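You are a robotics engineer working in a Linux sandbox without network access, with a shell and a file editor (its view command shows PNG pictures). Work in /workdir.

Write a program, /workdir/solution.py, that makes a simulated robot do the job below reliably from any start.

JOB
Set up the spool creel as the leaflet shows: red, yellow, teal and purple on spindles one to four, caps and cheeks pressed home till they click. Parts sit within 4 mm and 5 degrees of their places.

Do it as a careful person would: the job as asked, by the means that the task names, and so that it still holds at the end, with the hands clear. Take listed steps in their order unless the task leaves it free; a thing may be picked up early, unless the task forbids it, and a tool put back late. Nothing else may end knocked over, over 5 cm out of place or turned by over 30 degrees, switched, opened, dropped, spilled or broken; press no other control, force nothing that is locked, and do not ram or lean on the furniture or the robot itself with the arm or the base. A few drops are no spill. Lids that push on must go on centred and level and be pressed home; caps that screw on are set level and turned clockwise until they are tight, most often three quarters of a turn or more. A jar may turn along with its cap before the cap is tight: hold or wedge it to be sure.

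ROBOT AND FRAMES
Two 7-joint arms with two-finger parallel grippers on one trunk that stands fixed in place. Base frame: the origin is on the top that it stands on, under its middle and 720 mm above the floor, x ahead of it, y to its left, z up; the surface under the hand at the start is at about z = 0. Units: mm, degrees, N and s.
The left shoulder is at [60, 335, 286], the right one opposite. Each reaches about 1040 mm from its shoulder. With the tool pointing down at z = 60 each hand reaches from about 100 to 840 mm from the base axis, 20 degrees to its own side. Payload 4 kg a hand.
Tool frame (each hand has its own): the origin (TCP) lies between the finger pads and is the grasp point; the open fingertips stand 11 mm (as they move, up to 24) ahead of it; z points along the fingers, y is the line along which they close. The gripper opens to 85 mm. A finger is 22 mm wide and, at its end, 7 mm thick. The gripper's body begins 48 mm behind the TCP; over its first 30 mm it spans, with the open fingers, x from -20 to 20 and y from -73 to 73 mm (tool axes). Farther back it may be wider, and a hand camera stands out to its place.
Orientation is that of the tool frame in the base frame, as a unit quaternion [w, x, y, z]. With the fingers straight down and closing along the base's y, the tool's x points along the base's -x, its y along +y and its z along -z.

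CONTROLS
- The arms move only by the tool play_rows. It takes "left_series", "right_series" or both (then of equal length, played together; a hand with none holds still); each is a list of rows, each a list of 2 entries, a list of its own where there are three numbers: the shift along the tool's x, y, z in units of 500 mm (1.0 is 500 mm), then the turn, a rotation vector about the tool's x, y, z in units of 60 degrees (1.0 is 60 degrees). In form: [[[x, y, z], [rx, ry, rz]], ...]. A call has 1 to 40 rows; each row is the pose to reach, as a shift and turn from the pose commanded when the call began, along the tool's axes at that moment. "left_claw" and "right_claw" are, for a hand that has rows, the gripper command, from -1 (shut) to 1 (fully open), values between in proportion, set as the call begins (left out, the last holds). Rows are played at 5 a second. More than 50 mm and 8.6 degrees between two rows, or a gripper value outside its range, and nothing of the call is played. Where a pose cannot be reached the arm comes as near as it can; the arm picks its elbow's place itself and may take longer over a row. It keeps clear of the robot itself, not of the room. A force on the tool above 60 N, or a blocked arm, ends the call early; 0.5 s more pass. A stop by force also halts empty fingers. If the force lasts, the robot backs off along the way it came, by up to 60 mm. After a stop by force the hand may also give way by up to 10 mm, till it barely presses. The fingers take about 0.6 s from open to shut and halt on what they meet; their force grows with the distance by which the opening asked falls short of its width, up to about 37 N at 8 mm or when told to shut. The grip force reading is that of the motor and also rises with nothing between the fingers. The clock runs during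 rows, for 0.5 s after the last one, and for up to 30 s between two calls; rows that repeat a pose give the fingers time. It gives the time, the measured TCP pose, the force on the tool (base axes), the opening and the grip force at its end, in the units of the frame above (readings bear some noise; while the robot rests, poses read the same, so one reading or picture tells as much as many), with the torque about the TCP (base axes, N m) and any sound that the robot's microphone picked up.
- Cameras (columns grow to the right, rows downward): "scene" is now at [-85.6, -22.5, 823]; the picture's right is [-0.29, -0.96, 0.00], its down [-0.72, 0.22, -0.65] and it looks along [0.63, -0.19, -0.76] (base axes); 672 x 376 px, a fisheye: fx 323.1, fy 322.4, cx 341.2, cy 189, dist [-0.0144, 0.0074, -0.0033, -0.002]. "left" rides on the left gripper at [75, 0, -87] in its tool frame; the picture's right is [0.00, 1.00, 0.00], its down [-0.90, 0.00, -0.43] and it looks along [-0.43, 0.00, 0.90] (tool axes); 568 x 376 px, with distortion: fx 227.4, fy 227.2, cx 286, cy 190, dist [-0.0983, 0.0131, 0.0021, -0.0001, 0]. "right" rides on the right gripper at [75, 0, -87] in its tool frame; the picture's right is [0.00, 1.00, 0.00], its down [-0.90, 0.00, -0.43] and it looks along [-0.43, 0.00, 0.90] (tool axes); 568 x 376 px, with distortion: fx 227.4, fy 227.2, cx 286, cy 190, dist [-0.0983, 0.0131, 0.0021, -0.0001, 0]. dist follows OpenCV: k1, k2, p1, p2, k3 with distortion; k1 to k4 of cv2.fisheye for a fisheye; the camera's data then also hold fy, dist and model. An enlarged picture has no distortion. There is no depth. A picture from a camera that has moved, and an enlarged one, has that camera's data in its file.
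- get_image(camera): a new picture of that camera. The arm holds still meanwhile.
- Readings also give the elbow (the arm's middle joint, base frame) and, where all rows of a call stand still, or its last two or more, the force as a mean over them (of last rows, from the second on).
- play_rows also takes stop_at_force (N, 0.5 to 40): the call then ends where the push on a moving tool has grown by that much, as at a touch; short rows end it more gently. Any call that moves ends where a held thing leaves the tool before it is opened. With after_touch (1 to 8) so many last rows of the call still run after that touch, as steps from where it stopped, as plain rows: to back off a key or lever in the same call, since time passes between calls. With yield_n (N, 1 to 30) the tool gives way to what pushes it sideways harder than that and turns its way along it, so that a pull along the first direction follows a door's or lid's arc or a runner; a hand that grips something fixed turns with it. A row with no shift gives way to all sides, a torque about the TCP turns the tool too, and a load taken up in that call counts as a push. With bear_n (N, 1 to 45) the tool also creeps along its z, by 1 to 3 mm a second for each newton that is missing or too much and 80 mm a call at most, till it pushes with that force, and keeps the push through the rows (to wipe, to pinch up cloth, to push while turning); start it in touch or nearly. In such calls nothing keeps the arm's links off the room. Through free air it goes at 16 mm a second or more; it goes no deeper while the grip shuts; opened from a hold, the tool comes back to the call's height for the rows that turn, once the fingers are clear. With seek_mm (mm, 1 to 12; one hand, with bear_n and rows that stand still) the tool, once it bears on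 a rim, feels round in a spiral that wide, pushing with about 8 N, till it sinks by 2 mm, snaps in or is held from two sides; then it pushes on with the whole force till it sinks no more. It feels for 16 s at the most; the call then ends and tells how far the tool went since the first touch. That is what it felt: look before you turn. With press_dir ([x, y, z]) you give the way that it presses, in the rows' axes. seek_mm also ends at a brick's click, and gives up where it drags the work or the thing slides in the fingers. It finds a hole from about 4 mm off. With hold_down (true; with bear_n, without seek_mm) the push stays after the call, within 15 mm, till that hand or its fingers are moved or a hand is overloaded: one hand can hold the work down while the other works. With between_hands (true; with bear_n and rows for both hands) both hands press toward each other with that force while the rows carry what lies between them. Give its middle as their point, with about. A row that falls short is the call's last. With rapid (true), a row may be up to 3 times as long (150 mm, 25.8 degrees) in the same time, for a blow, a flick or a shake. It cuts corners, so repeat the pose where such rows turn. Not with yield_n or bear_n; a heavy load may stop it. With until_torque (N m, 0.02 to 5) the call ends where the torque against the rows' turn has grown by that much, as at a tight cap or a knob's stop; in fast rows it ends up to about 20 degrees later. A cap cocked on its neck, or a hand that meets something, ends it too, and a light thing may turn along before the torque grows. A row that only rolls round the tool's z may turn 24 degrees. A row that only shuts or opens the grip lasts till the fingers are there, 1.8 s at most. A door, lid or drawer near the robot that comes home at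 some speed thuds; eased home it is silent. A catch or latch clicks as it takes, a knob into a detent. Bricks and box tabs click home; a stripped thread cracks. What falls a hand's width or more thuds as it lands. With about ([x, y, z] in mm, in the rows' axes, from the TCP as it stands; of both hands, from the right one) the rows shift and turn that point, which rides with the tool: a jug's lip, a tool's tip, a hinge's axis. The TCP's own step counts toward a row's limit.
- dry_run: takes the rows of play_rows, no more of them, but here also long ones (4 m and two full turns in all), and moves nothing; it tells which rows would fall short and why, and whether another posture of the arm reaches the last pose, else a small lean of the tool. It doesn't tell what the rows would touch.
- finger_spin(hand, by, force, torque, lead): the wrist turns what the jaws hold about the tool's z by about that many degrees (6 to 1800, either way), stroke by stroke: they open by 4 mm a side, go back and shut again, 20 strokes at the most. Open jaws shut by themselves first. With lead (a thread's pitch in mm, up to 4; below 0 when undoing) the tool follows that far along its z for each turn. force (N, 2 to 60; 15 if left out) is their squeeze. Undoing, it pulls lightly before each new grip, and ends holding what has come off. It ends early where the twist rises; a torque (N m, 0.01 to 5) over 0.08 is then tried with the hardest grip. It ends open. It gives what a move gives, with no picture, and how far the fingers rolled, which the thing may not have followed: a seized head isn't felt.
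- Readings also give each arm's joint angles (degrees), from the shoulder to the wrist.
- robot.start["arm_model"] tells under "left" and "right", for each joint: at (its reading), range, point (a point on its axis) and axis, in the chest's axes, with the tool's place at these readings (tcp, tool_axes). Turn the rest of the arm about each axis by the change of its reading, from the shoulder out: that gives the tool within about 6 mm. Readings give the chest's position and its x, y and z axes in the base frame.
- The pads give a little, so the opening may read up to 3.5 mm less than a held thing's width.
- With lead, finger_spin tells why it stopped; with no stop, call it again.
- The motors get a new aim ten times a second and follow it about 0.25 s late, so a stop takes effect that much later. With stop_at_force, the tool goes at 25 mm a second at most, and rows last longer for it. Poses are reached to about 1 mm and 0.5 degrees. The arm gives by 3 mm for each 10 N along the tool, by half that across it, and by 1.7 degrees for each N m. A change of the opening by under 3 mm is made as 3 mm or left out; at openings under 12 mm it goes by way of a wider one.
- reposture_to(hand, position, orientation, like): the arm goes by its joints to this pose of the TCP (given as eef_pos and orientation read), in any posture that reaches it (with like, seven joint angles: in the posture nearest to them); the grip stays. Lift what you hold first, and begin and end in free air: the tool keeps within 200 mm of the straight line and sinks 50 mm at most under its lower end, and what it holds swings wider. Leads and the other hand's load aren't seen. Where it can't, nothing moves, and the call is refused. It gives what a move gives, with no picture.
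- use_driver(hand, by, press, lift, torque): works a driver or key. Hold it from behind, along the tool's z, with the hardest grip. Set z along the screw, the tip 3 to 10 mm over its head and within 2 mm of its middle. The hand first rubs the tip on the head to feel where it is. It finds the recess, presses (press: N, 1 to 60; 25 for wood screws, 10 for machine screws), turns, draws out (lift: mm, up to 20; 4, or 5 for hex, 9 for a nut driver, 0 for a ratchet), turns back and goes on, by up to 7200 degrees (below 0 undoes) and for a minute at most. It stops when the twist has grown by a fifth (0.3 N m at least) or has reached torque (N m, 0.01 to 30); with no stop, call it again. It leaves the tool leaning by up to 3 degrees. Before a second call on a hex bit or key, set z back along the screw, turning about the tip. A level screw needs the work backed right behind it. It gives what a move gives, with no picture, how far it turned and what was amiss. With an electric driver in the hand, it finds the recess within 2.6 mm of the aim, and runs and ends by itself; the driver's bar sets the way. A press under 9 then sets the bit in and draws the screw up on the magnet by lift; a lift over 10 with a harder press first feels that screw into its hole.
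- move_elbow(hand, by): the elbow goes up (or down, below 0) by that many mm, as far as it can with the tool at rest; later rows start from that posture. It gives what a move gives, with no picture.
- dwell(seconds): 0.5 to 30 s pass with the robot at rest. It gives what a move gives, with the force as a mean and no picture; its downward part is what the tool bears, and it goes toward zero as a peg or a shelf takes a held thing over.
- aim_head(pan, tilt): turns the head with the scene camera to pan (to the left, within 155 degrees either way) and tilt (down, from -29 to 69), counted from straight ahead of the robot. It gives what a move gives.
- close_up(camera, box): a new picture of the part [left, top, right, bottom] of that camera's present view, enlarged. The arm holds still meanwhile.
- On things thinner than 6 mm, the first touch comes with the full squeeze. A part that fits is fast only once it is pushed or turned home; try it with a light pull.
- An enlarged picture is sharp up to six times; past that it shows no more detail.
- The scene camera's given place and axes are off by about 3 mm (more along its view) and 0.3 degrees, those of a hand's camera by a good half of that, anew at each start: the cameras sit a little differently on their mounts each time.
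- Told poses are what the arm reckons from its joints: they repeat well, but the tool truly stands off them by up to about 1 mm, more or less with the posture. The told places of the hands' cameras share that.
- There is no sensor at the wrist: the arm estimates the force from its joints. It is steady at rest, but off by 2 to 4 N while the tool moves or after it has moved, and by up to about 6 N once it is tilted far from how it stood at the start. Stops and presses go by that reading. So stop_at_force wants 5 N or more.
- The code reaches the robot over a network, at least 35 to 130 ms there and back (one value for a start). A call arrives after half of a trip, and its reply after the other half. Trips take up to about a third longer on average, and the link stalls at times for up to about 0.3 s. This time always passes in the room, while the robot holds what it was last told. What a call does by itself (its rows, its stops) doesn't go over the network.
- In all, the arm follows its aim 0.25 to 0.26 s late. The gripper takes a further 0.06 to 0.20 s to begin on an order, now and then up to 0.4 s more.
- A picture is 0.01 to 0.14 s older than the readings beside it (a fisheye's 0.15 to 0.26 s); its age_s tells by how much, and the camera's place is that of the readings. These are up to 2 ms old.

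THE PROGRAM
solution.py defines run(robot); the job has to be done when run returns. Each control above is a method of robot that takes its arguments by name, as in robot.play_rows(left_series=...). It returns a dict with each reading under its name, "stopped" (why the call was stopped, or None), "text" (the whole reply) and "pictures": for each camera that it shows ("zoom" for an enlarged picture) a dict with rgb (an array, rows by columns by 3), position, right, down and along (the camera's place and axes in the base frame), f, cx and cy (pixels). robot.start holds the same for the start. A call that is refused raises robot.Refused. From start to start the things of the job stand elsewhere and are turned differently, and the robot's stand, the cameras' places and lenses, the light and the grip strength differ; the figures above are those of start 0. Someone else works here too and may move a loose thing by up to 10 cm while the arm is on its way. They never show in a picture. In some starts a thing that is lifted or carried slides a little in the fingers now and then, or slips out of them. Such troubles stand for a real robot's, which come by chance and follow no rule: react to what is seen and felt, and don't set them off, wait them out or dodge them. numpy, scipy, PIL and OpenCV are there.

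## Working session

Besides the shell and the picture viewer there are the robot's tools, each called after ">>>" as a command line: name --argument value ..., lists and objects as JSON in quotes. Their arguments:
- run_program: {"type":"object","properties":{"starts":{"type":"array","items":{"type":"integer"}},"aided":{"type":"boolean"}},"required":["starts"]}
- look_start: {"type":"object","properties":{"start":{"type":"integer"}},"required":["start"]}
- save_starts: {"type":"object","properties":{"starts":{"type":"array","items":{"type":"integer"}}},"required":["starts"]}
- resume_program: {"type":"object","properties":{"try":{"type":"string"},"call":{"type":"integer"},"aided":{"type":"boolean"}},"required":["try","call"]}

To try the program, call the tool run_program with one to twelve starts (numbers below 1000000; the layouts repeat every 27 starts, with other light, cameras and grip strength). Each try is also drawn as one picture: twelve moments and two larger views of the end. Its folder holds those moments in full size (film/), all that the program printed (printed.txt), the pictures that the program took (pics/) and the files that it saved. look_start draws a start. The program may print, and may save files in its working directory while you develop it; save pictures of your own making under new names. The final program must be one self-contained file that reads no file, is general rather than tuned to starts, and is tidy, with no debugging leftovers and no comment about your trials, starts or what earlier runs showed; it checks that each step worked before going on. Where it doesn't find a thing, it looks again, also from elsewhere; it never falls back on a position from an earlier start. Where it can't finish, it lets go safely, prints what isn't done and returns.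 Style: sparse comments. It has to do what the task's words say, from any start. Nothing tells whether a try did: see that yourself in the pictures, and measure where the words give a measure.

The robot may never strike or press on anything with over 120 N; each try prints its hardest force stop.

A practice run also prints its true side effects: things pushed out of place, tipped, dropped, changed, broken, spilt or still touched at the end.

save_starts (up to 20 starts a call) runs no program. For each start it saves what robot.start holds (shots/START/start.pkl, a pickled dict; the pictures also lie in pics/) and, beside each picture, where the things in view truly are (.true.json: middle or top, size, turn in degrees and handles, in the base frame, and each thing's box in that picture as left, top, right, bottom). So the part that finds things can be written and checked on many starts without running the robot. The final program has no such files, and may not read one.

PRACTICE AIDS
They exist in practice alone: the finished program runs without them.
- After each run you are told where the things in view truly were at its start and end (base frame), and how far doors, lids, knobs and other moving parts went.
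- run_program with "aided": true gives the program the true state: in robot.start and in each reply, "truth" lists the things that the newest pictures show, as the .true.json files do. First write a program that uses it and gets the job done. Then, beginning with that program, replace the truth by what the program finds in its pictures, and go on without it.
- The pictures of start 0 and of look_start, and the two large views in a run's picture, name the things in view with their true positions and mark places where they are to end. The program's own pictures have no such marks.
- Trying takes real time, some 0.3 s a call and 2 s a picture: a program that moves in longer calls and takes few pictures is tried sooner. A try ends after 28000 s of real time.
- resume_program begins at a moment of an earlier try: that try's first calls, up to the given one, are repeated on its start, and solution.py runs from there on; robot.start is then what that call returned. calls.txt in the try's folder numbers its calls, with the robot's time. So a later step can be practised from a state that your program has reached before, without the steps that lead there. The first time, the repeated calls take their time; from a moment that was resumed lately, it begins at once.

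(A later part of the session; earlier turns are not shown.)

```bash
cd /workdir && cat src/e_hand.py src/f_bench.py
```

```text
class Hopeless(Exception):
    """The job can't be finished."""


class Hiccup(Exception):
    """A step did not work out; it may be tried again."""


class Refusal(Hiccup):
    """The robot won't make a move."""


class Awkward(Hiccup):
    """The part in the fingers has to be set down and taken anew."""


class Lost(Hiccup):
    """A part is not where it was taken to be."""

    def __init__(self, part, how):
        super().__init__(f"the {part.name} {how}")
        self.part = part


def pointing_down(yaw, tilt=0.0):
    """The tool's orientation. Its camera looks toward yaw; a positive tilt brings the camera over the TCP."""
    return turn(z=yaw) @ turn(y=180 + tilt)


class Hand:
    """One hand's moves and pictures, and what it holds."""

    def __init__(self, robot, side, reading, sounds):
        self.robot, self.side, self.reading, self.sounds = robot, side, reading, sounds
        self.arm = Arm(robot.start, side)
        self.correction, self.calibrated = np.eye(4), False
        self.held, self.grasp = None, None

    def call(self, control, **arguments):
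        try:
            reply = getattr(self.robot, control)(**arguments)
        except self.robot.Refused as refusal:
            raise Refusal(f"{control} was refused: {refusal}") from None
        self.reading.update(reply)
        self.sounds += re.findall("snap|pop", str(reply.get("heard")))
        if self.held and ("left the tool" in str(reply.get("stopped")) or self.gap < self.grasp.width / 2 - 1):
            load, self.held = self.load, None
            raise Lost(load, "slipped out of the fingers")
        return reply

    @property
    def pose(self):
        T = shift(*self.reading[self.side + "_eef_pos"])
        T[:3, :3] = Rotation.from_quat(np.roll(self.reading[self.side + "_orientation"], -1)).as_matrix()
        return T

    @property
    def joints(self):
        return np.array(self.reading[self.side + "_joint angles"], float)

    @property
    def gap(self):
        return self.reading[self.side + "_finger_gap"]

    @property
    def load(self):
        """What it holds, where that is now."""
        return self.held.at(self.pose @ self.held.pose)

    def balls(self):
        """The hand and its load, in the tool's frame."""
        load = [place_balls(self.held.pose, self.held.solid.balls)] if self.held else []
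        return np.concatenate([hand_balls(round(self.gap)), *load])

    def lowest(self, pose):
        """The height of the lowest point of the hand and its load, with the tool at that pose."""
        balls = place_balls(pose, self.balls())
        return (balls[:, 2] - balls[:, 3]).min()

    def links(self, joints=None):
        T, points, _ = (a[0] for a in self.arm.forward((self.joints if joints is None else joints)[None]))
        return [rod(points[1], points[3], 52), rod(points[3], points[5], 48), rod(points[5], apply(T, -150 * UP), 48),
                Thing(Solid(Piece((-56, 98), 46, (-178, -80)), Piece(20, 75, (-97, 24))), T)]

    def series(self, goals, step, rest):
        start = here = self.pose
        poses = []
        for goal in goals:
            n = int(max(apart(here, goal) / step, np.linalg.norm(rotvec(inv(here) @ goal)) / 6)) + 1
            poses += [blend(here, goal, (i + 1) / n) for i in range(n)]
            here = goal
        steps = [inv(start) @ T for T in poses + poses[-1:] * rest]
        return {self.side + "_series": [[(S[:3, 3] / 500).tolist(), (rotvec(S) / 60).tolist()] for S in steps[:40]]}

    def move(self, *goals, step=20.0, rest=1, **options):
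        """Straight lines through the goals."""
        return self.call("play_rows", **self.series(goals, step, rest), **options)

    def approach(self, *goals, **options):
        """The same, gently, where nothing should be met."""
        met = self.move(*goals, stop_at_force=10, **options)["stopped"]
        if met or apart(self.pose, goals[-1]) > 3.5:
            raise Hiccup("the hand met something" if met else "the arm falls short")

    def settle(self, goal, within=0.6):
        """To the goal, and then by what it still falls short."""
        for _ in range(3):
            self.move(goal, step=15.0, rest=2)
            if apart(self.pose @ shift(z=40), goal @ shift(z=40)) < within:
                break

    def open(self, opening, rest=4):
        return self.call("play_rows", **{self.side + "_series": [[[0, 0, 0], [0, 0, 0]]] * rest,
                                         self.side + "_claw": float(np.clip(opening / 42.5 - 1, -1, 1))})

    def swing(self, start, goal):
        """By the joints from one posture to another, in hops that stay near a straight line."""
        poses = self.arm.forward(np.linspace(start, goal, 9))[0]
        path, span = poses[:, :3, 3], np.abs(goal - start).max()
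        bulge = np.linalg.norm(path - np.linspace(path[0], path[-1], 9), axis=1).max()
        if bulge < 90 and path[:, 2].min() > path[[0, -1], 2].min() - 30 and span < 130:
            orientation = np.roll(Rotation.from_matrix(poses[-1, :3, :3]).as_quat(), 1)
            with contextlib.suppress(*[Refusal] * int(span > 20)):
                reply = self.call("reposture_to", hand=self.side, position=path[-1].tolist(),
                                  orientation=orientation.tolist(), like=goal.tolist())
                if reply["stopped"]:
                    raise Hiccup(reply["stopped"])
                return
        self.swing(start, (start + goal) / 2)
        self.swing((start + goal) / 2, goal)

    def look(self, points=None, margin=0.0):
        """A picture of its camera, enlarged to hold these points."""
        eye, T = self.robot.start["pictures"][self.side], self.pose
        size = np.array(eye["rgb"].shape[1::-1], float)
        low, high = np.zeros(2), size
        if points is not None:
            p = (apply(inv(T), points) - LENS) @ LENS_AXES.T
            p[:, 2] = np.maximum(p[:, 2], 0.55 * np.linalg.norm(p[:, :2], axis=1))
            K = np.array([[eye["f"], 0, eye["cx"]], [0, eye["fy"], eye["cy"]], [0, 0, 1]])
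            pixels = cv2.projectPoints(p, np.zeros(3), np.zeros(3), K, np.array(eye["dist"], float))[0][:, 0]
            pad = margin * eye["f"] / p[:, 2:]
            low, high = np.clip((pixels - pad).min(0), 0, size), np.clip((pixels + pad).max(0), 0, size)
            half = size / 2 * np.clip(((high - low) / size).max(), 1 / 6, 1)
            middle = np.clip((low + high) / 2, half, size - half)
            low, high = middle - half, middle + half
        reply = self.call("close_up", camera=self.side, box=[int(round(v)) for v in (*low, *high)])
        return View(reply["pictures"]["zoom"], T @ self.correction @ inv(T), [Thing(fingers(round(self.gap)), T)])


# ---------------------------------------------------------------- how each kind of part is handled

@dataclasses.dataclass
class Grasp:
    pose: np.ndarray        # of the tool in the part's frame
    width: float
    opening: float          # of the fingers as they come down
    cost: float
    let_go: float           # height over the seat at which the fingers open


def grasps(width, height, depth, tilts, cost=0.0, let_go=0.0, yaw=0):
    """Grasps whose fingertips reach depth beyond the point at that height on the part's axis; the best tilt first."""
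    return [Grasp(shift(z=height) @ pointing_down(yaw, tilt) @ shift(z=depth - fingertip(width)), width, width + spare,
                  cost + 0.7 * rank + extra, let_go) for spare, extra in ((13, 0), (5, 25)) for rank, tilt in enumerate(tilts)]


@dataclasses.dataclass
class Kind:
    solid: Solid
    grasps: list
    turns: np.ndarray       # that leave the part the same
    free: tuple             # 0 for the turn that can't be seen
    entry: float            # height over its seat at which it meets the spindle, slot or notch
    flat: np.ndarray        # how it lies when it has fallen over
    hop: float = 2.5        # the step in which it feels for the way in
    slide: tuple = (2.5, 0.4, 2)    # how it may shift in the fingers: along them, across and down
    slack: float = 7.0      # how much the fingers open to let go
    clicks: bool = False

    @property
    def upright(self):
        return shift(z=-self.solid.low[2])

    @property
    def long(self):
        return bool(self.solid.radius > 100)


ANY_WAY = np.array([turn(z=yaw) for yaw in range(0, 360, 15)])
TWO_WAYS = ANY_WAY[::12]
EITHER_END = np.concatenate([ANY_WAY, shift(z=70) @ turn(x=180) @ ANY_WAY])
ROLLED = np.concatenate([TWO_WAYS @ turn(x=roll) for roll in (0, -8, 8, -14, 14, -20, 20, -28, 28)])
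ROUND, ANGULAR = (1, 1, 1, 1, 1, 0), (1, 1, 1, 1, 1, 1)
SLANTS = (45, -45, 55, -35, 35, -55, 90)
KINDS = {
    "washer": Kind(WASHER, grasps(38, 2.5, 3, (32, 26, 40), let_go=6) + grasps(38, 0, 0.5, (0,), 12, let_go=25),
                   ANY_WAY, ROUND, TIP - 25.5, np.eye(4)),
    "spool": Kind(SPOOL, grasps(51.5, 55, 15, (0, 12, -12, 25, 38)) + grasps(49, 40, 12, SLANTS, 8),
                  EITHER_END, ROUND, TIP - 30, shift(-35, 0, 25.8) @ turn(y=90)),
    "cap": Kind(CAP, grasps(21, 10, 6, (0, 12, -12)) + grasps(21, 11.5, 2.5, SLANTS + (25, -25), 8),
                ANY_WAY, ROUND, TIP - 103.5, shift(-10, 0, 10.4) @ turn(y=90), clicks=True),
    "cheek": Kind(CHEEK, grasps(12, 45, 15, (0, 12, -12, 25, 38)) + grasps(72, 32, -1.5, (45, -45), 12, yaw=90),
                  TWO_WAYS, ANGULAR, 14, shift(z=6) @ turn(x=-90), hop=1.4, slide=(1.2, 0.4, 1.5), clicks=True),
    "reed": Kind(REED, grasps(6, 48, 14, (20, 28, 12, 0)),
                 TWO_WAYS, ANGULAR, 46, shift(0, -31, 7.2) @ turn(x=-90), hop=2, slide=(1, 0.4, 5)),
    "bar": Kind(BAR, grasps(9.5, 0, 6, (12, 0, 22), let_go=3),
                ROLLED, (1, 1, 1, 0, 1, 1), 22, shift(z=8.3), hop=2, slide=(2.5, 0.4, 1), slack=3),
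}
STEPS = [*[("washer", shift(x, y, 25.5)) for x, y in SPINDLES],
         *[(yarn + " spool", shift(x, y, 30)) for yarn, (x, y) in zip(YARNS, SPINDLES)],
         *[("cap", shift(x, y, 103.5)) for x, y in SPINDLES],
         *[("cheek", shift(x, y, 24.5) @ turn(z=90)) for x, y in SLOTS],
         ("reed", shift(0, -40, 36.5)),
         *[("bar", shift(0, y, 65.5)) for y in (-19, -61)]]
IN_RACK = [*[("cheek", shift(x, y, 19.5)) for x, y in CHEEK_PLACES], ("reed", shift(0, -85, 16)),
           *[("bar", shift(0, y, 21)) for y in (25.5, -29.5)]]
FIXTURES = {"leaflet": LEAFLET, "base": BASE, "rack": RACK, "board": BOARD}
TABLE, WIDTH = ((-60, 740), (-800, 800)), 1236


def kind_of(name):
    return KINDS[name.split()[-1]]


def new_part(name, pose):
    return Thing(kind_of(name).solid, pose, name)


def misplacement(part, seat):
    """How far a part is from lying in that seat, whichever way round: the larger of its mm and its degrees."""
    kind, middle = kind_of(part.name), shift(*part.solid.middle)
    offs = [numbers(inv(seat @ middle) @ part.pose @ T @ middle) * kind.free for T in kind.turns]
    return np.linalg.norm(np.reshape(offs, (-1, 2, 3)), axis=2).max(1).min()


def leeway(part, shifts, turns, axes=np.eye(3)):
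    """A spread for fitting in the part's own axes, from one along and about other axes."""
    shares = (axes @ part.pose[:3, :3]).T ** 2
    return np.sqrt(np.r_[shares @ np.square(shifts), shares @ np.square(turns)]) * kind_of(part.name).free


def on_table(pose):
    return shift(*pose[:2, 3]) @ turn(z=yaw_of(pose))


class Bench:
    """What stands on the table, as last seen. Loose parts stand upright by themselves; the others that are still to
    be fitted are in the rack or have fallen. Placed parts are kept in the base's frame."""

    def __init__(self, hands):
        self.hands = hands
        self.posts = [Thing(POST, shift(*hand.arm.shoulder[:2])) for hand in hands]
        self.mast = Thing(MAST_FOOT, np.eye(4))
        self.room = [Thing(Solid(Piece(3000, 3000, (-500, 0))), np.eye(4)),
                     rod(np.array([0, 0, 90]), np.array([-100, 0, 800]), 25),
                     rod(np.array([-100, -30, 800]), np.array([-100, 30, 800]), 70)]
        self.fixtures, self.scores, self.rack_studied = {}, {}, False
        self.spots = grid((0, 680), (-760, 760), 40.0).reshape(-1, 3)
        self.unseen = np.ones(len(self.spots), bool)
        self.loose, self.racked, self.fallen, self.placed = [], [], [], []

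    @property
    def base(self):
        return self.fixtures["base"]

    @property
    def parts(self):
        return self.fallen + self.racked + self.loose

    def forget(self, part):
        for parts in (self.loose, self.racked, self.fallen):
            parts[:] = [p for p in parts if p is not part]

    def remaining(self):
        return [(name, seat) for name, seat in STEPS if not any(apart(part.pose, seat) < 1 for part in self.placed)]

    def named(self, name):
        return [part for part in self.parts if part.name == name]

    def assembled(self):
        return [part.at(self.base.pose @ part.pose) for part in self.placed]

    def things(self, *without):
        everything = [*self.fixtures.values(), *self.parts, self.mast, *self.posts]
        return [t for t in everything if t not in without] + self.assembled()

    def obstacles(self, *without):
        """The same with the room; the base comes piece by piece, so that each spindle counts by itself."""
        base = self.fixtures.get("base")
        bits = [Thing(Solid(p), base.pose) for p in BASE.pieces if not p.cut] if base else []
        return self.things(base, *without) + bits + self.room

    def has_room_for(self, part, overlap):
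        """Whether nothing else is known to be where this part would be."""
        edges = apply(part.pose, part.solid.outline(1e3 * UP)[0])
        return all(t.distance(edges).min() > -overlap and (t.solid is not part.solid or np.linalg.norm(t.middle - part.middle) > 13)
                   for t in self.things(part, self.fixtures["rack"]) + self.room[:1])

    def level_at(self, point, name):
        """The height of what a part at this place would rest on."""
        level = 0.0
        for fixture, top in (("board", 8), ("rack", 6), ("base", DECK)):
            if fixture in self.fixtures:
                spot = apply(inv(self.fixtures[fixture].pose), point)
                if FIXTURES[fixture].pieces[0].distance(spot * [1, 1, 0] + UP) < 0:
                    level = top
                if (fixture, name) == ("board", "washer") and np.linalg.norm(spot[:2] - PEGS, axis=1).min() < 16:
                    level = 16
        return level

    def find_fixtures(self, views):
        for name, solid in FIXTURES.items():
            if self.scores.get(name, 0) < 1.8 * PATTERNS[name].least:
                area = ((350, 740), (-500, 500)) if name == "leaflet" else TABLE
                for score, pose in PATTERNS[name].search(views, *area)[:1]:
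                    if score > self.scores.get(name, 0):
                        self.fixtures[name], self.scores[name] = Thing(solid, pose, name), score
                        if name == "rack":
                            self.racked = [new_part(part, pose @ place) for part, place in IN_RACK]

    def find_walls(self, views):
        x, y = self.fixtures["leaflet"].middle[:2]
        far = PATTERNS["far wall"].search(views, (x + 90, x + 230), (y + 480, y + 480))[0][1][0, 3]
        side = PATTERNS["side wall"].search(views, (500, 500), (-900, -400))[0][1][1, 3]
        self.spots = self.spots[(self.spots[:, 0] < far - 40) & (np.abs(self.spots[:, 1] - side - WIDTH / 2) < WIDTH / 2 - 20)]
        self.unseen = np.ones(len(self.spots), bool)
        self.room += [Thing(Solid(Piece((far - 10, 3000), 3000, 3000)), np.eye(4)),
                      Thing(Solid(Piece(3000, (-3000, side + 3), 3000)), np.eye(4))]

    def yarn_of(self, views, pose):
        """The colour of the spool at this pose, if its side shows."""
        angles = np.radians(np.arange(0, 360, 10))
        side = apply(pose, [(25 * np.cos(a), 25 * np.sin(a), z) for a in angles for z in range(12, 62, 8)])
        shares = np.zeros(len(YARNS))
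        for view in views:
            seen = side[view.sees(side, [Thing(SPOOL, pose)])]
            if len(seen) > 5:
                shares = np.maximum(shares, [view.likeness(yarn, seen[None]).mean() for yarn in YARNS])
        return YARNS[shares.argmax()] if shares.max() > 0.2 else None

    def sightings(self, views, name, pattern, x, y):
        """Scores and poses of a pattern, each on the level that a part would rest on there."""
        for score, pose in PATTERNS[pattern].search(views, x, y, 16 if name == "washer" else 0):
            level = self.level_at(pose[:3, 3], name)
            middle = apply(pose, [0, 0, PATTERNS[pattern].marks[0][1]])
            middle = views[0].on_level(views[0].project(middle), middle[2] - pose[2, 3] + level)
            yield score, shift(*middle[:2], level) @ turn(z=yaw_of(pose))

    def take_stock(self, views, x=TABLE[0], y=TABLE[1]):
        """Brings the list of loose parts up to date with what these views show of that area."""
        screens = self.things(*self.parts) + [part.boxed(10) for part in self.racked + self.fallen]
        screens += [link for hand in self.hands for link in hand.links()[:2]]
        taken = [thing.boxed(3) for thing in self.things(*self.parts, self.fixtures.get("board"))]

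        def shows(part, screens, margin):
            top = apply(part.pose, [[a, b, 1.2] for a, b in ((0.6, 0), (-0.6, 0), (0, 0.6), (0, -0.6))] * part.solid.high)
            return np.any([view.sees(top, screens, margin) for view in views], 0).mean()

        found = []
        for name in ("spool", "washer", "cap"):
            for score, pose in self.sightings(views, name, name, x, y):
                part = new_part(name, pose)
                if name == "spool":
                    yarn = self.yarn_of(views, pose)
                    known = [p.name for p in self.loose if p.solid is SPOOL and apart(p.pose, pose) < 15]
                    part.name = f"{yarn} spool" if yarn else known[0] if known and score > 0.5 else None
                if part.name and all(t.distance(part.middle) > 0 for t in taken) and shows(part, screens + found, 0) > 0.6:
                    part.pose, share = fit(views, part, (6, 6, 0.3, 0, 0, 0), screens + found)
                    if share > 0.62:
                        found.append(part)
                        self.scores[part] = score * share
        for old in self.loose:
            inside = x[0] + 15 < old.middle[0] < x[1] - 15 and y[0] + 15 < old.middle[1] < y[1] - 15
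            again = any(p.solid is old.solid and apart(p.pose, old.pose) < 22 for p in found)
            if not again and not (inside and shows(old, screens + found, 20) == 1):
                found.append(old)
        self.loose = found
        within = np.all((self.spots[:, :2] > (x[0], y[0])) & (self.spots[:, :2] < (x[1], y[1])), axis=1)
        self.unseen &= ~(within & np.any([view.sees(self.spots + 10 * UP, screens + found, 10) for view in views], 0))

    def guesses(self, view, name, x, y):
        """The ways that a stray part of that name might stand or lie in this area of a picture."""
        kind, short = kind_of(name), name.split()[-1]
        if short in PATTERNS:
            rests = [kind.upright, *(ANY_WAY[::2] @ kind.flat if short == "cap" else [])]
            for _, pose in list(self.sightings([view], short, short, x, y))[:5]:
                if short != "spool" or name.startswith(self.yarn_of([view], pose) or ""):
                    yield from (pose @ rest for rest in rests)
        if "flat " + name in PATTERNS:
            for _, pose in list(self.sightings([view], name, "flat " + name, x, y))[:6]:
                yield from (shift(z=z) @ pose @ kind.flat for z in ((0, 12, 24) if pose[2, 3] == 6 else (0,)))
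        yield from (self.fixtures["rack"].pose @ place for part, place in IN_RACK if part == name)
        cocked = [shift(z=10) @ turn(y=s * 690 / kind.solid.high[0]) for s in (-1, 1) if kind.free is not ROUND]
        yield from (self.base.pose @ seat @ T for part, seat in self.remaining() if part == name for T in [np.eye(4), *cocked])
```

```bash
cd /workdir && cat src/g_plan.py src/c_view.py src/c_xfind.py
```

```text
# ---------------------------------------------------------------- choosing postures and ways

PARKED = np.array([0, -25, 0, 50, 0, 55, 90.0])
CARRY = 138.0


def crowding(gaps, ample, least):
    """A cost that grows as the gaps shrink, and is infinite where one is too small."""
    return np.where(gaps.min(-1) < least, np.inf, (np.clip(1 - gaps / ample, 0, None) ** 2).sum(-1) * 8)


def lift_of(part):
    """How far a part has to rise to pass over everything."""
    return max(CARRY - part.corners()[:, 2].min(), 12)


def upward(lows, rise):
    """Tracks: for each pose, those on the way straight up from it."""
    return np.stack([shift(z=rise * t) @ lows for t in (0, 0.08, 0.2, 0.35, 0.55, 0.75, 1)], 1)


def aside(poses, ahead):
    """The tool moved so that its camera sees what was under the load."""
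    across = unit(poses[..., :3, 1] * [1, 1, 0])
    moved = poses.copy()
    moved[..., :3, 3] += ahead * np.cross(across, UP) + 22 * across
    return moved


def from_above(tools):
    return (tools[:, 2, 2] < -0.5) & (np.abs(tools[:, 2, 1]) < 0.5)


class Planner:
    def __init__(self, bench):
        self.bench = bench
        self.tried, self.shunned = [], []

    def around(self, hand):
        """What the links of this hand's arm have to keep clear of."""
        return self.bench.obstacles(self.bench.posts[self.bench.hands.index(hand)], *self.bench.parts)

    def stances(self, hand, tracks, cost):
        """The best posture at the end of each track of tool poses, with its cost."""
        best, postures = np.full(len(tracks), np.inf), np.zeros((len(tracks), 7))
        things = self.around(hand) + [link for h in self.bench.hands if h is not hand for link in h.links(PARKED)]
        for third in range(-75, 76, 15):
            joints, room = hand.arm.inverse(tracks.reshape(-1, 4, 4), third)
            joints, room = joints.reshape(len(tracks), -1, 7), room.reshape(len(tracks), -1).min(1)
            here = cost + crowding(room[:, None], 40, 5) + (third / 45) ** 2 + (np.ptp(joints, axis=1).max(1) / 40) ** 2
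            for side, posture in self.shunned:
                here += 12 * (side == hand.side) * np.exp(-(np.abs(joints[:, -1] - posture).max(1) / 25) ** 2)
            live = np.flatnonzero(here < best)
            if len(live):
                balls = hand.arm.link_balls(joints[live][:, [0, -1]].reshape(-1, 7)).reshape(len(live), -1, 4)
                here = here[live] + crowding(clearance(balls, things, 70), 70, 12)
                better = live[here < best[live]]
                best[better], postures[better] = here[here < best[live]], joints[better, -1]
        return best, postures

    def room_for(self, tracks, gap, *without, least=0.5):
        """The cost of how near the hand comes to things along each track."""
        gaps = clearance(place_balls(tracks, hand_balls(round(min(gap, 85)))), self.bench.obstacles(*without), 18)
        return crowding(gaps, 18, least) + crowding(gaps, 3, least) / 2 + (tracks[:, 0, 2, 1] / 0.3) ** 2

    def placings(self, part, grasp, tool, *without):
        """The ways to set a part down at its pose, with the tool so in its frame: its poses, the tracks and their costs."""
        kind = kind_of(part.name)
        seats = (part.pose @ kind.turns)[from_above(part.pose @ kind.turns @ tool)]
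        if not len(seats):
            return seats, seats, np.array([np.inf])
        tracks = upward(shift(z=grasp.let_go) @ seats @ tool, lift_of(part) - grasp.let_go)
        tracks = np.concatenate([tracks, aside(tracks[:, -1:], -15 if kind.long else 40)], 1)
        return seats, tracks, self.room_for(tracks, grasp.width + kind.slack, *without, least=-1.5)

    def pick(self, part, seat, *without):
        """The cost, hand, posture over the part, turn of the part and grasp that suit both the part and its seat."""
        kind, best = kind_of(part.name), (np.inf,)
        for grasp in sorted(kind.grasps, key=lambda grasp: grasp.cost):
            turns = kind.turns[from_above(part.pose @ kind.turns @ grasp.pose)]
            if not len(turns) or grasp.cost > best[0]:
                continue
            ups = upward(part.pose @ turns @ grasp.pose, lift_of(part))
            up_cost = self.room_for(ups, grasp.opening, part, *without)
            _, downs, down_cost = self.placings(part.at(seat), grasp, grasp.pose, part, *without)
            for hand in self.bench.hands if np.isfinite(up_cost.min() + down_cost.min()) else ():
                (a, starts), (b, ends) = self.stances(hand, ups, up_cost), self.stances(hand, downs, down_cost)
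                total = (a + np.abs(starts - hand.joints).max(1) / 200)[:, None] + b + grasp.cost
                total += np.abs(starts[:, None] - ends).max(2) / 120
                if total.min() < best[0]:
                    i = total.min(1).argmin()
                    best = total.min(), hand, starts[i], turns[i], grasp
        return best

    def place(self, hand, seat):
        """The posture beside the seat, and the part's pose in it."""
        seats, tracks, cost = self.placings(hand.held.at(seat), hand.grasp, inv(hand.held.pose))
        if np.isfinite(cost.min()):
            cost, postures = self.stances(hand, tracks, cost)
            cost += np.abs(postures - hand.joints).max(1) / 120
        if not np.isfinite(cost.min()):
            raise Awkward(f"the {hand.held.name} can't be set down as it is held")
        return postures[cost.argmin()], seats[cost.argmin()]

    def resting_places(self, part):
        """Poses in which the part could stand or lie in the clear, the handiest first."""
        bench, kind = self.bench, kind_of(part.name)
        low, high = bench.spots.min(0) + [140, 70, -1], bench.spots.max(0) - [140, 70, -1]
        spots = bench.spots[np.all((bench.spots > low) & (bench.spots < high), axis=1) & ~bench.unseen]
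        others, rests = bench.things(part) + bench.room[1:], []
        for lie in (kind.upright, kind.flat):
            turns = ANY_WAY[:1] if kind.free is ROUND and lie[2, 2] else ANY_WAY[:12 if lie[2, 2] else 24:3]
            poses = np.array([shift(*spot) @ T @ lie for spot in spots for T in turns])
            room = clearance(place_balls(poses, part.boxed(0).solid.balls), others, 70).min(1)
            worth = room - np.linalg.norm(poses[:, :3, 3] - part.middle, axis=1) / 25 - np.abs(poses[:, 1, 3]) / 15
            chosen = []
            for pose in poses[room > 15][np.argsort(-worth[room > 15])]:
                if all(apart(pose, other) > 110 or np.linalg.norm(rotvec(inv(other) @ pose)) > 1 for other in chosen):
                    chosen.append(pose)
            rests += chosen[:8 * len(turns)]
        return rests

    def vantage(self, hand, point, distance, seen_from=(), part=None):
        """A posture from which the hand's camera sees the point, and from another side than before. A part there is
        to be hidden little, and to be seen in depth from the two sides together."""
        back = shift(*-(LENS + distance * unit(np.array([-0.25, 0, 1]))))
        poses = np.concatenate([shift(*point) @ ANY_WAY @ pointing_down(0, tilt) @ back for tilt in (-30, -15, 0, 15, 35)])
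        eyes = poses[:, :3] @ [*LENS, 1]
        cost = crowding(clearance(place_balls(poses, hand.balls()), self.bench.obstacles(), 60), 60, 25)
        cost += 6 * (1 + poses[:, 2, 2])
        for T in seen_from:
            cost += 5 * np.maximum(0, poses[:, :3, 1] @ T[:3, 1]) ** 2
            if part:
                line = T[:3, 1] if kind_of(part.name).free is ROUND else part.pose[:3, 0]
                cost += 25 * np.exp(-(np.cross(unit(eyes - point), unit(apply(T, LENS) - point)) @ line / 0.35) ** 2)
        if part:
            marks = apply(part.pose, np.random.default_rng(0).choice(part.solid.outline(1e3 * UP)[0], 24))
            hidden = [thing.hides(np.tile(marks, (len(eyes), 1)), np.repeat(eyes, 24, 0)) for thing in self.bench.things(part)]
            cost += 40 * np.any(hidden, 0).reshape(-1, 24).mean(1)
        cost, postures = self.stances(hand, poses[:, None], cost)
        cost += np.abs(postures - hand.joints).max(1) / 120
        return cost.min(), postures[cost.argmin()]

    def pressing(self, part):
        """The hand, its posture over a part, and the pose in which its shut fingertips rest on the part."""
        top = part.pose @ shift(z=part.solid.high[2]) @ kind_of(part.name).turns
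        tools = np.concatenate([top @ pointing_down(yaw, tilt) @ shift(-11 * np.sign(tilt), 0, -fingertip(0))
                                for yaw, tilt in ((0, 0), (25, 0), (-25, 0), (0, 15), (0, -15))])
        tracks = upward(tools, CARRY - top[0, 2, 3])
        room, options = self.room_for(tracks, 0, *self.bench.fallen, least=-1.5) + 600 * (1 + tools[:, 2, 2]), []
        for hand in self.bench.hands:
            cost, postures = self.stances(hand, tracks, room)
            cost += np.abs(postures - hand.joints).max(1) / 40
            options.append((cost.min(), hand, postures[cost.argmin()], tools[cost.argmin()]))
        cost, *best = min(options, key=lambda option: option[0])
        if not np.isfinite(cost):
            raise Hiccup(f"the fingers can't get at the {part.name} to press it")
        return best

    def is_free(self, hand, way):
        """Whether the arm may swing through these postures; near their ends it may be as close to things as it is there."""
        joints = np.concatenate([np.linspace(a, b, int(np.abs(b - a).max() / 3) + 2) for a, b in zip(way, way[1:])])
        poses = hand.arm.forward(joints)[0]
        other = [link for h in self.bench.hands if h is not hand for link in h.links()]
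        low = Thing(Solid(Piece(3000, 3000, (-500, 75))), np.eye(4))
        gone = np.r_[0, np.cumsum(np.abs(np.diff(joints, axis=0)).max(1))][:, None]
        for balls, things in ((place_balls(poses, hand.balls()), self.bench.obstacles() + other + [low]),
                              (hand.arm.link_balls(joints), self.around(hand) + other)):
            gaps = clearance(balls, things, 25)
            need = np.minimum(np.minimum(gaps[0] + 0.3 * gone, gaps[-1] + 0.3 * (gone[-1] - gone)) - 3, 18)
            if np.any(gaps < need):
                return False
        return True

    def ways(self, hand, goal):
        """Lists of postures that lead to the goal, the plainest first."""
        start = hand.joints
        yield [start, goal]

        def lifted(joints, by):
            higher, room = hand.arm.inverse(shift(z=by) @ hand.arm.forward(joints[None])[0], joints[2])
            return higher[0] if room[0] > 2 else joints

        for by in (40, 100, 200, 300):
            yield [start, lifted((start + goal) / 2, by), goal]
            yield [start, lifted(start, by), lifted(goal, by), goal]
        random = np.random.default_rng(0)
        for k in range(150):
            a, b = lifted(start, random.uniform(0, 300)), lifted(goal, random.uniform(0, 300))
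            middle = lifted(a + (b - a) * random.uniform(size=7), 100) + random.normal(size=7) * (5 + k / 8)
            yield [start, a, np.clip(middle, *(hand.arm.limits + [5, -5]).T), b, goal]

    def travel(self, hand, goal):
        if np.abs(hand.joints - goal).max() < 1:
            return
        way = next((way for way in self.ways(hand, goal) if self.is_free(hand, way)), None)
        if way is None:
            raise Hiccup("the arm finds no free way")
        for a, b in zip(way, way[1:]):
            if np.abs(b - a).max() > 0.5:
                hand.swing(a, b)

    def go(self, hand, goal):
        """Takes this arm to a posture, with the other one out of its way."""
        self.tried = [(hand.side, goal)]
        for other in self.bench.hands:
            if other is not hand and np.abs(other.joints - PARKED).max() > 8:
                self.travel(other, PARKED)
        self.travel(hand, goal)


# ---------------------------------------------------------------- pictures

COLOURS = {
    "pale": ((0.03, -0.03, 0.55), (0.13, 0.13, 0.4)),
    "black": ((0.04, 0.0, -1.2), (0.14, 0.14, 0.5)),
    "orange": ((0.49, -0.44, -0.3), (0.12, 0.16, 0.45)),
    "wood": ((0.19, -0.37, 0.1), (0.11, 0.14, 0.55)),
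    "brown": ((0.32, -0.26, -1.1), (0.14, 0.17, 0.5)),
    "green": ((-0.47, -0.56, -0.7), (0.2, 0.22, 0.6)),
    "red": ((1.6, 0.2, -1.1), (0.45, 0.35, 0.8)),
    "yellow": ((0.3, -1.7, -0.8), (0.2, 0.45, 0.8)),
    "teal": ((-1.35, 0.0, -1.1), (0.5, 0.2, 0.8)),
    "purple": ((0.8, 0.82, -1.0), (0.3, 0.3, 0.8)),
}


def grid(x, y, step):
    return np.stack(np.meshgrid(np.arange(x[0], x[1] + step / 2, step), np.arange(y[0], y[1] + step / 2, step), 0.0,
                                indexing="ij"), -1)[:, :, 0]


class View:
    """An enlarged, undistorted picture and the camera that took it."""

    def __init__(self, picture, correction=np.eye(4), screens=()):
        self.rgb = np.ascontiguousarray(picture["rgb"])
        self.axes = np.array([picture[k] for k in ("right", "down", "along")], float) @ correction[:3, :3].T
        self.eye = apply(correction, picture["position"])
        self.f, self.centre = picture["f"], np.array([picture["cx"], picture["cy"]]) - 0.5
        self.size = np.array(self.rgb.shape[1::-1])
        self.screens = screens

    def project(self, points):
        p = (np.asarray(points, float) - self.eye) @ self.axes.T
        return p[..., :2] / np.maximum(p[..., 2:], 1e-3) * self.f + self.centre

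    def on_level(self, pixels, z):
        rays = (np.asarray(pixels, float) - self.centre) / self.f @ self.axes[:2] + self.axes[2]
        return self.eye + rays * (z - self.eye[2]) / np.minimum(rays[..., 2:], -1e-3)

    def inside(self, pixels, margin=0):
        return np.all((pixels >= margin) & (pixels <= self.size - 1 - margin), axis=-1)

    def sees(self, points, others=(), margin=0):
        seen = self.inside(self.project(points), margin)
        for thing in [*others, *self.screens]:
            seen[seen] = ~thing.hides(points[seen], self.eye)
        return seen

    def shows(self, thing, others):
        """The share of a thing that nothing else hides."""
        return self.sees(apply(thing.pose, thing.solid.balls[:, :3]), others, 3).mean()

    def sample(self, pixels, image=None):
        pixels = pixels.astype(np.float32)
        return cv2.remap(self.rgb if image is None else image, pixels[..., 0], pixels[..., 1], cv2.INTER_LINEAR,
                         borderMode=cv2.BORDER_REPLICATE)

    def tone(self):
        """Log red to green, blue to green and brightness, against the table's grey."""
        rgb = np.log(cv2.GaussianBlur(self.rgb.astype(np.float32), (0, 0), 0.6) + 3)
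        tone = np.dstack([rgb[..., 0] - rgb[..., 1], rgb[..., 2] - rgb[..., 1], rgb.mean(2)])
        points = grid((0, 650), (-420, 480), 12.0)
        pixels = self.project(points)
        table = self.sample(pixels, tone)[self.inside(pixels)]
        if len(table) < 150:
            table = tone[::4, ::4].reshape(-1, 3)
        off = np.linalg.norm(table[:, :2] - [0.02, -0.06], axis=1)
        table = table[off <= max(0.17, np.percentile(off, 10))]
        return tone - np.median(table[table[:, 2] > np.percentile(table[:, 2], 75) - 0.7], 0)

    def likeness(self, colour, points):
        """From 0 to 1, how much the picture shows that colour at each point of a grid."""
        pixels = self.project(points)
        if colour == "contrast":
            slope = np.linalg.norm(np.gradient(self.sample(pixels, self.tone), axis=(0, 1)), axis=(0, -1))
            return slope / (slope + 0.08) * self.inside(pixels)
        mean, stray = COLOURS[colour]
        return np.exp(-0.5 * (((self.sample(pixels, self.tone) - mean) / stray) ** 2).sum(-1)) * self.inside(pixels)


class Trace:
    """The edge strength across a thing's outline in one view, and how the outline moves with its pose."""

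    def __init__(self, view, thing, frame, screens, spread):
        P, tangents, outward = thing.solid.outline(apply(inv(thing.pose), view.eye))
        P, tangents, outward = apply(thing.pose, P), tangents @ thing.pose[:3, :3].T, outward @ thing.pose[:3, :3].T
        scale = view.f / np.linalg.norm(P - view.eye, axis=1)
        along = view.project(P + 0.1 * tangents) - view.project(P)
        seen = view.sees(P + 0.35 * outward, screens, 3) & (np.linalg.norm(along, axis=1) > 0.02 * scale)
        P, along, self.scale = P[seen], unit(along[seen]), scale[seen]
        self.pixels, self.normals = view.project(P), along[:, ::-1] * [1, -1]

        def drift(moved):
            return ((view.project(moved) - self.pixels) * self.normals).sum(1) * 10

        self.slope = np.stack([drift(apply(frame @ pose_of(nudge) @ inv(frame), P)) for nudge in np.eye(6) * 0.1], 1)
        self.swell = drift(P + 0.1 * outward[seen])
        self.reach = int(np.clip(2 * np.linalg.norm(self.slope * spread, axis=1).max(initial=0), 6, 150)) + 3
        self.strength = np.zeros((0, 2 * self.reach + 1))
        if len(P):
            line = self.pixels[:, None] + np.arange(-self.reach, self.reach + 1)[:, None] * self.normals[:, None]
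            tone = 16 * np.sqrt(view.rgb.astype(np.float32) + 6)
            profile = np.mean([view.sample(line + along[:, None] * k, tone) for k in range(-2, 3)], 0)
            self.strength = np.linalg.norm(gaussian_filter1d(profile, 1.0, axis=1, order=1), axis=2)

    def score(self, steps, slack):
        """How well each of the pose steps lays the outline on edges."""
        edge = self.strength ** 2 / (self.strength ** 2 + 25)
        edge = gaussian_filter1d(edge, max(0.7, slack * np.median(self.scale)), axis=1)
        at = np.clip(np.rint(steps @ self.slope.T).astype(int) + self.reach, 0, 2 * self.reach)
        return edge[np.arange(len(edge)), at].sum(1) * np.sqrt(max(1.0, slack * np.median(self.scale)))

    def nearest_edges(self, step, slack):
        """For each outline point: where its edge is found (pixels), and a weight."""
        s, n = self.strength, np.arange(len(self.strength))
        off = np.arange(1 - self.reach, self.reach) - (self.slope @ step)[:, None]
        peak = (s[:, 1:-1] >= s[:, :-2]) & (s[:, 1:-1] > s[:, 2:])
        width = np.maximum(0.8, slack * self.scale)[:, None]
        merit = peak * s[:, 1:-1] ** 2 / (s[:, 1:-1] ** 2 + 16) * np.exp(-0.5 * (off / width) ** 2)
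        k = merit.argmax(1)
        a, b, c = s[n, k], s[n, k + 1], s[n, k + 2]
        return k + 1 - self.reach + np.clip((c - a) / np.maximum(4 * b - 2 * a - 2 * c, 1e-6), -1, 1), merit[n, k]


def fit(views, things, spread, others=()):
    """Lays the outline of a thing, or of several that move with the first, on the pictures' edges. spread tells how
    unsure its pose is, along and about its own axes. Returns the fitted pose and the share of the outline found."""
    things = things if isinstance(things, list) else [things]
    start, spread = things[0].pose, np.maximum(spread, 1e-3)
    random = np.random.default_rng(0)
    total, share = np.zeros(6), 0.0
    for width in (1.0, 0.3, 0.05):
        frame = start @ pose_of(total)
        here = [thing.at(frame @ inv(start) @ thing.pose) for thing in things]
        traces = [Trace(view, thing, frame, [*here, *others], spread * width) for view in views for thing in here]
        traces = [t for t in traces if len(t.pixels) > 5]
        if not traces:
            return start, 0.0
        step, worth = np.zeros(6), min(1, 100 / sum(len(t.pixels) for t in traces))
        if width > 0.1:
            steps, size = np.zeros((1, 6)), spread * width
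            for _ in range(5):
                slack = 0.35 * np.linalg.norm(size[:3]) / np.sqrt(3)
                tries = steps[random.integers(len(steps), size=2000)] + random.normal(size=(2000, 6)) * size
                tries = np.vstack([steps, tries])
                score = sum(t.score(tries, slack) for t in traces)
                score *= np.exp(-0.01 * (((tries + total) / spread) ** 2).sum(1))
                steps, size = tries[np.argsort(-score)[:30]], size * 0.5
            step = steps[0]
        for slack in (0.6, 0.6, 0.4, 0.4, 0.3, 0.3):
            A, b, found = np.diag(np.r_[spread, 0.2] ** -2), np.r_[-total / spread ** 2, 0], []
            for t in traces:
                offset, weight = t.nearest_edges(step, slack)
                found.append(weight)
                weight, slope = weight * worth / (0.6 ** 2 + (0.3 * t.scale) ** 2), np.c_[t.slope, t.swell]
                A, b = A + slope.T @ (slope * weight[:, None]), b + slope.T @ (offset * weight)
            step, share = np.linalg.solve(A, b)[:6], np.mean(np.concatenate(found) > 0.15)
        total = numbers(pose_of(total) @ pose_of(step))
    return start @ pose_of(total), share


def best_fit(views, thing, spread, others=()):
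    """The same, with a narrower and a wider try if much of the outline is missed."""
    pose, share = fit(views, thing, spread, others)
    if share < 0.85:
        pose, share = max((pose, share), fit(views, thing, np.multiply(spread, 0.2), others), key=lambda found: found[1])
    if share < 0.8:
        wider = fit(views, thing.at(fit(views, thing, np.multiply(spread, 4), others)[0]), spread, others)
        if wider[1] > share + 0.08:
            return wider
    return pose, share


# ---------------------------------------------------------------- finding things by their colours

def patch(x, y):
    return Solid(Piece(x, y, 1))


def ring(inner, outer):
    return Solid(Piece(outer, outer, 1, axis=2), *[Piece(inner, inner, 2, axis=2, cut=True)] * (inner > 0))


def border(x, y, inner, outer):
    def grown(by, **cut):
        return Piece(*[np.array((-s, s) if np.isscalar(s) else s) + (-by, by) for s in (x, y)], 1, **cut)
    return Solid(grown(outer), grown(inner, cut=True))


class Pattern:
    """Marks (colour, height, weight, area) that together tell a thing from above."""

    def __init__(self, *marks, step=2.0, yaws=(0,), least=0.4, spacing=20.0):
        self.marks, self.step, self.yaws, self.least, self.spacing = marks, step, yaws, least, spacing
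        self.reach = step * np.ceil(max(np.linalg.norm(m[3].middle) + m[3].radius for m in marks) / step)

    def search(self, views, x, y, z=0.0):
        """Scores and poses within these spans of x and y, the best first."""
        around = grid((-self.reach, self.reach), (-self.reach, self.reach), self.step)
        points = grid(np.add(x, (-self.reach, self.reach)), np.add(y, (-self.reach, self.reach)), self.step)
        maps = {(colour, height): np.max([v.likeness(colour, points + UP * (z + height)) for v in views], 0).astype(np.float32)
                for colour, height in {mark[:2] for mark in self.marks}}
        scores = 0
        for colour, height, weight, area in self.marks:
            masks = [(area.distance(apply(turn(z=-yaw), around)) < 0).astype(np.float32) for yaw in self.yaws]
            scores += weight * np.array([cv2.matchTemplate(maps[colour, height], m / m.sum(), cv2.TM_CCORR) for m in masks])
        best, found = scores.max(0), []
        centres = points[len(around) // 2:, len(around) // 2:][:best.shape[0], :best.shape[1]]
        while best.max() > self.least and len(found) < 20:
            at = np.unravel_index(best.argmax(), best.shape)
            found.append((best[at], shift(*centres[at] + UP * z) @ turn(z=self.yaws[scores[:, at[0], at[1]].argmax()])))
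            best[np.linalg.norm(centres - centres[at], axis=-1) < self.spacing] = -np.inf
        return found


ALL_ROUND = range(0, 360, 4)
PATTERNS = {
    "base": Pattern(("orange", DECK, 1, patch(143, 78)), ("orange", DECK, -0.7, border(145, 80, 4, 24)),
                    ("orange", DECK, -0.25, Solid(*[Piece(about(x, 6), about(y, 18), 1) for x, y in SLOTS])),
                    step=4.0, yaws=ALL_ROUND, least=0.3, spacing=400),
    "rack": Pattern(("brown", 8, 1, patch(112, 117)), ("brown", 8, -0.5, border(115, 120, 4, 24)),
                    ("wood", 35, 0.5, Solid(*[Piece(about(x, 34), about(y, 6), 1) for x, y in CHEEK_PLACES])),
                    step=4.0, yaws=ALL_ROUND, least=0.4, spacing=400),
    "board": Pattern(("wood", 8, 0.8, patch(108, (25, 83))), ("wood", 8, -0.5, border(110, (-35, 85), 4, 20)),
                     ("green", 21, 0.8, Solid(*[Piece(about(x, 17), 17, 1, axis=2) for x, _ in PEGS])),
                     step=4.0, yaws=ALL_ROUND, least=0.8, spacing=400),
    "leaflet": Pattern(("pale", 10, 1, patch(205, (-96, -86))), ("pale", 0, -1, patch(205, (-118, -102))),
                       *[("pale", z, weight, Solid(*[Piece(about(s * x, 7), about(z * 0.36 - 96, 12), 1) for s in (-1, 1)]))
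                         for z in (30, 70) for x, weight in ((202, 0.3), (222, -0.3))],
                       step=4.0, yaws=range(-130, -49, 2), least=0.15, spacing=900),
    "far wall": Pattern(("pale", 0, 1, patch((10, 34), 140)), ("pale", 0, -1, patch((-24, 0), 140)),
                        step=4.0, least=-1, spacing=900),
    "side wall": Pattern(("pale", 0, 1, patch(160, (-34, -10))), ("pale", 0, -1, patch(160, (0, 24))),
                         step=4.0, least=-1, spacing=900),
    "washer": Pattern(("green", 5, 1, ring(7, 17)), ("green", 5, -1, ring(24, 29)), least=0.35, spacing=30),
    "spool": Pattern(("wood", 70, 1, ring(8, 23)), ("wood", 70, -0.7, ring(0, 3.5)), ("wood", 70, -0.5, ring(30, 38)),
                     least=0.25, spacing=40),
    "cap": Pattern(("black", 10, 1, ring(0, 8)), ("black", 10, -1, ring(19, 25)), least=0.5, spacing=19),
    "cheek": Pattern(("wood", 55, 1, patch(34, 5)), ("wood", 55, -1, border(36, 6, 12, 20)),
                     yaws=range(0, 180, 6), least=0.4, spacing=30),
    "reed": Pattern(("black", 58, 1, patch(112, 2.5)), ("black", 58, -1, border(113, 3, 5, 11)),
                    yaws=range(180), least=0.25, spacing=12),
    "flat cheek": Pattern(("wood", 12, 1, patch(34, (2, 34))), ("wood", 12, 0.5, patch(18, (-12, -2))),
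                          ("wood", 12, 0.5, Solid(*[Piece(about(x, 3.5), (38, 56), 1) for x in (-31, -9.5, 9.5, 31)])),
                          ("wood", 12, -1, border(36, (-14, 58), 4, 14)), yaws=range(0, 360, 6), least=0.6, spacing=30),
    "flat reed": Pattern(("black", 10, 1, border(107, 24, 0, 6)), ("black", 10, -0.7, border(113, 31, 3, 9)),
                         yaws=range(0, 180, 2), least=0.2, spacing=15),
    "flat bar": Pattern(("pale", 8, 1, patch(112, 3.5)), ("contrast", 8, 1, patch(112, 5.5)),
                        *[(colour, 8, -1, border(112, 5, 4, 10)) for colour in ("pale", "contrast")],
                        yaws=range(180), least=0.25, spacing=12),
    **{f"flat {yarn} spool": Pattern((yarn, 40, 1, patch(28, 17)), (yarn, 30, -1, border(35, 26, 2, 12)),
                                     ("wood", 40, 0.5, Solid(*[Piece(about(x, 2.5), 17, 1) for x in (-32.5, 32.5)])),
                                     yaws=range(0, 180, 6), least=0.3, spacing=30) for yarn in YARNS},
}
```

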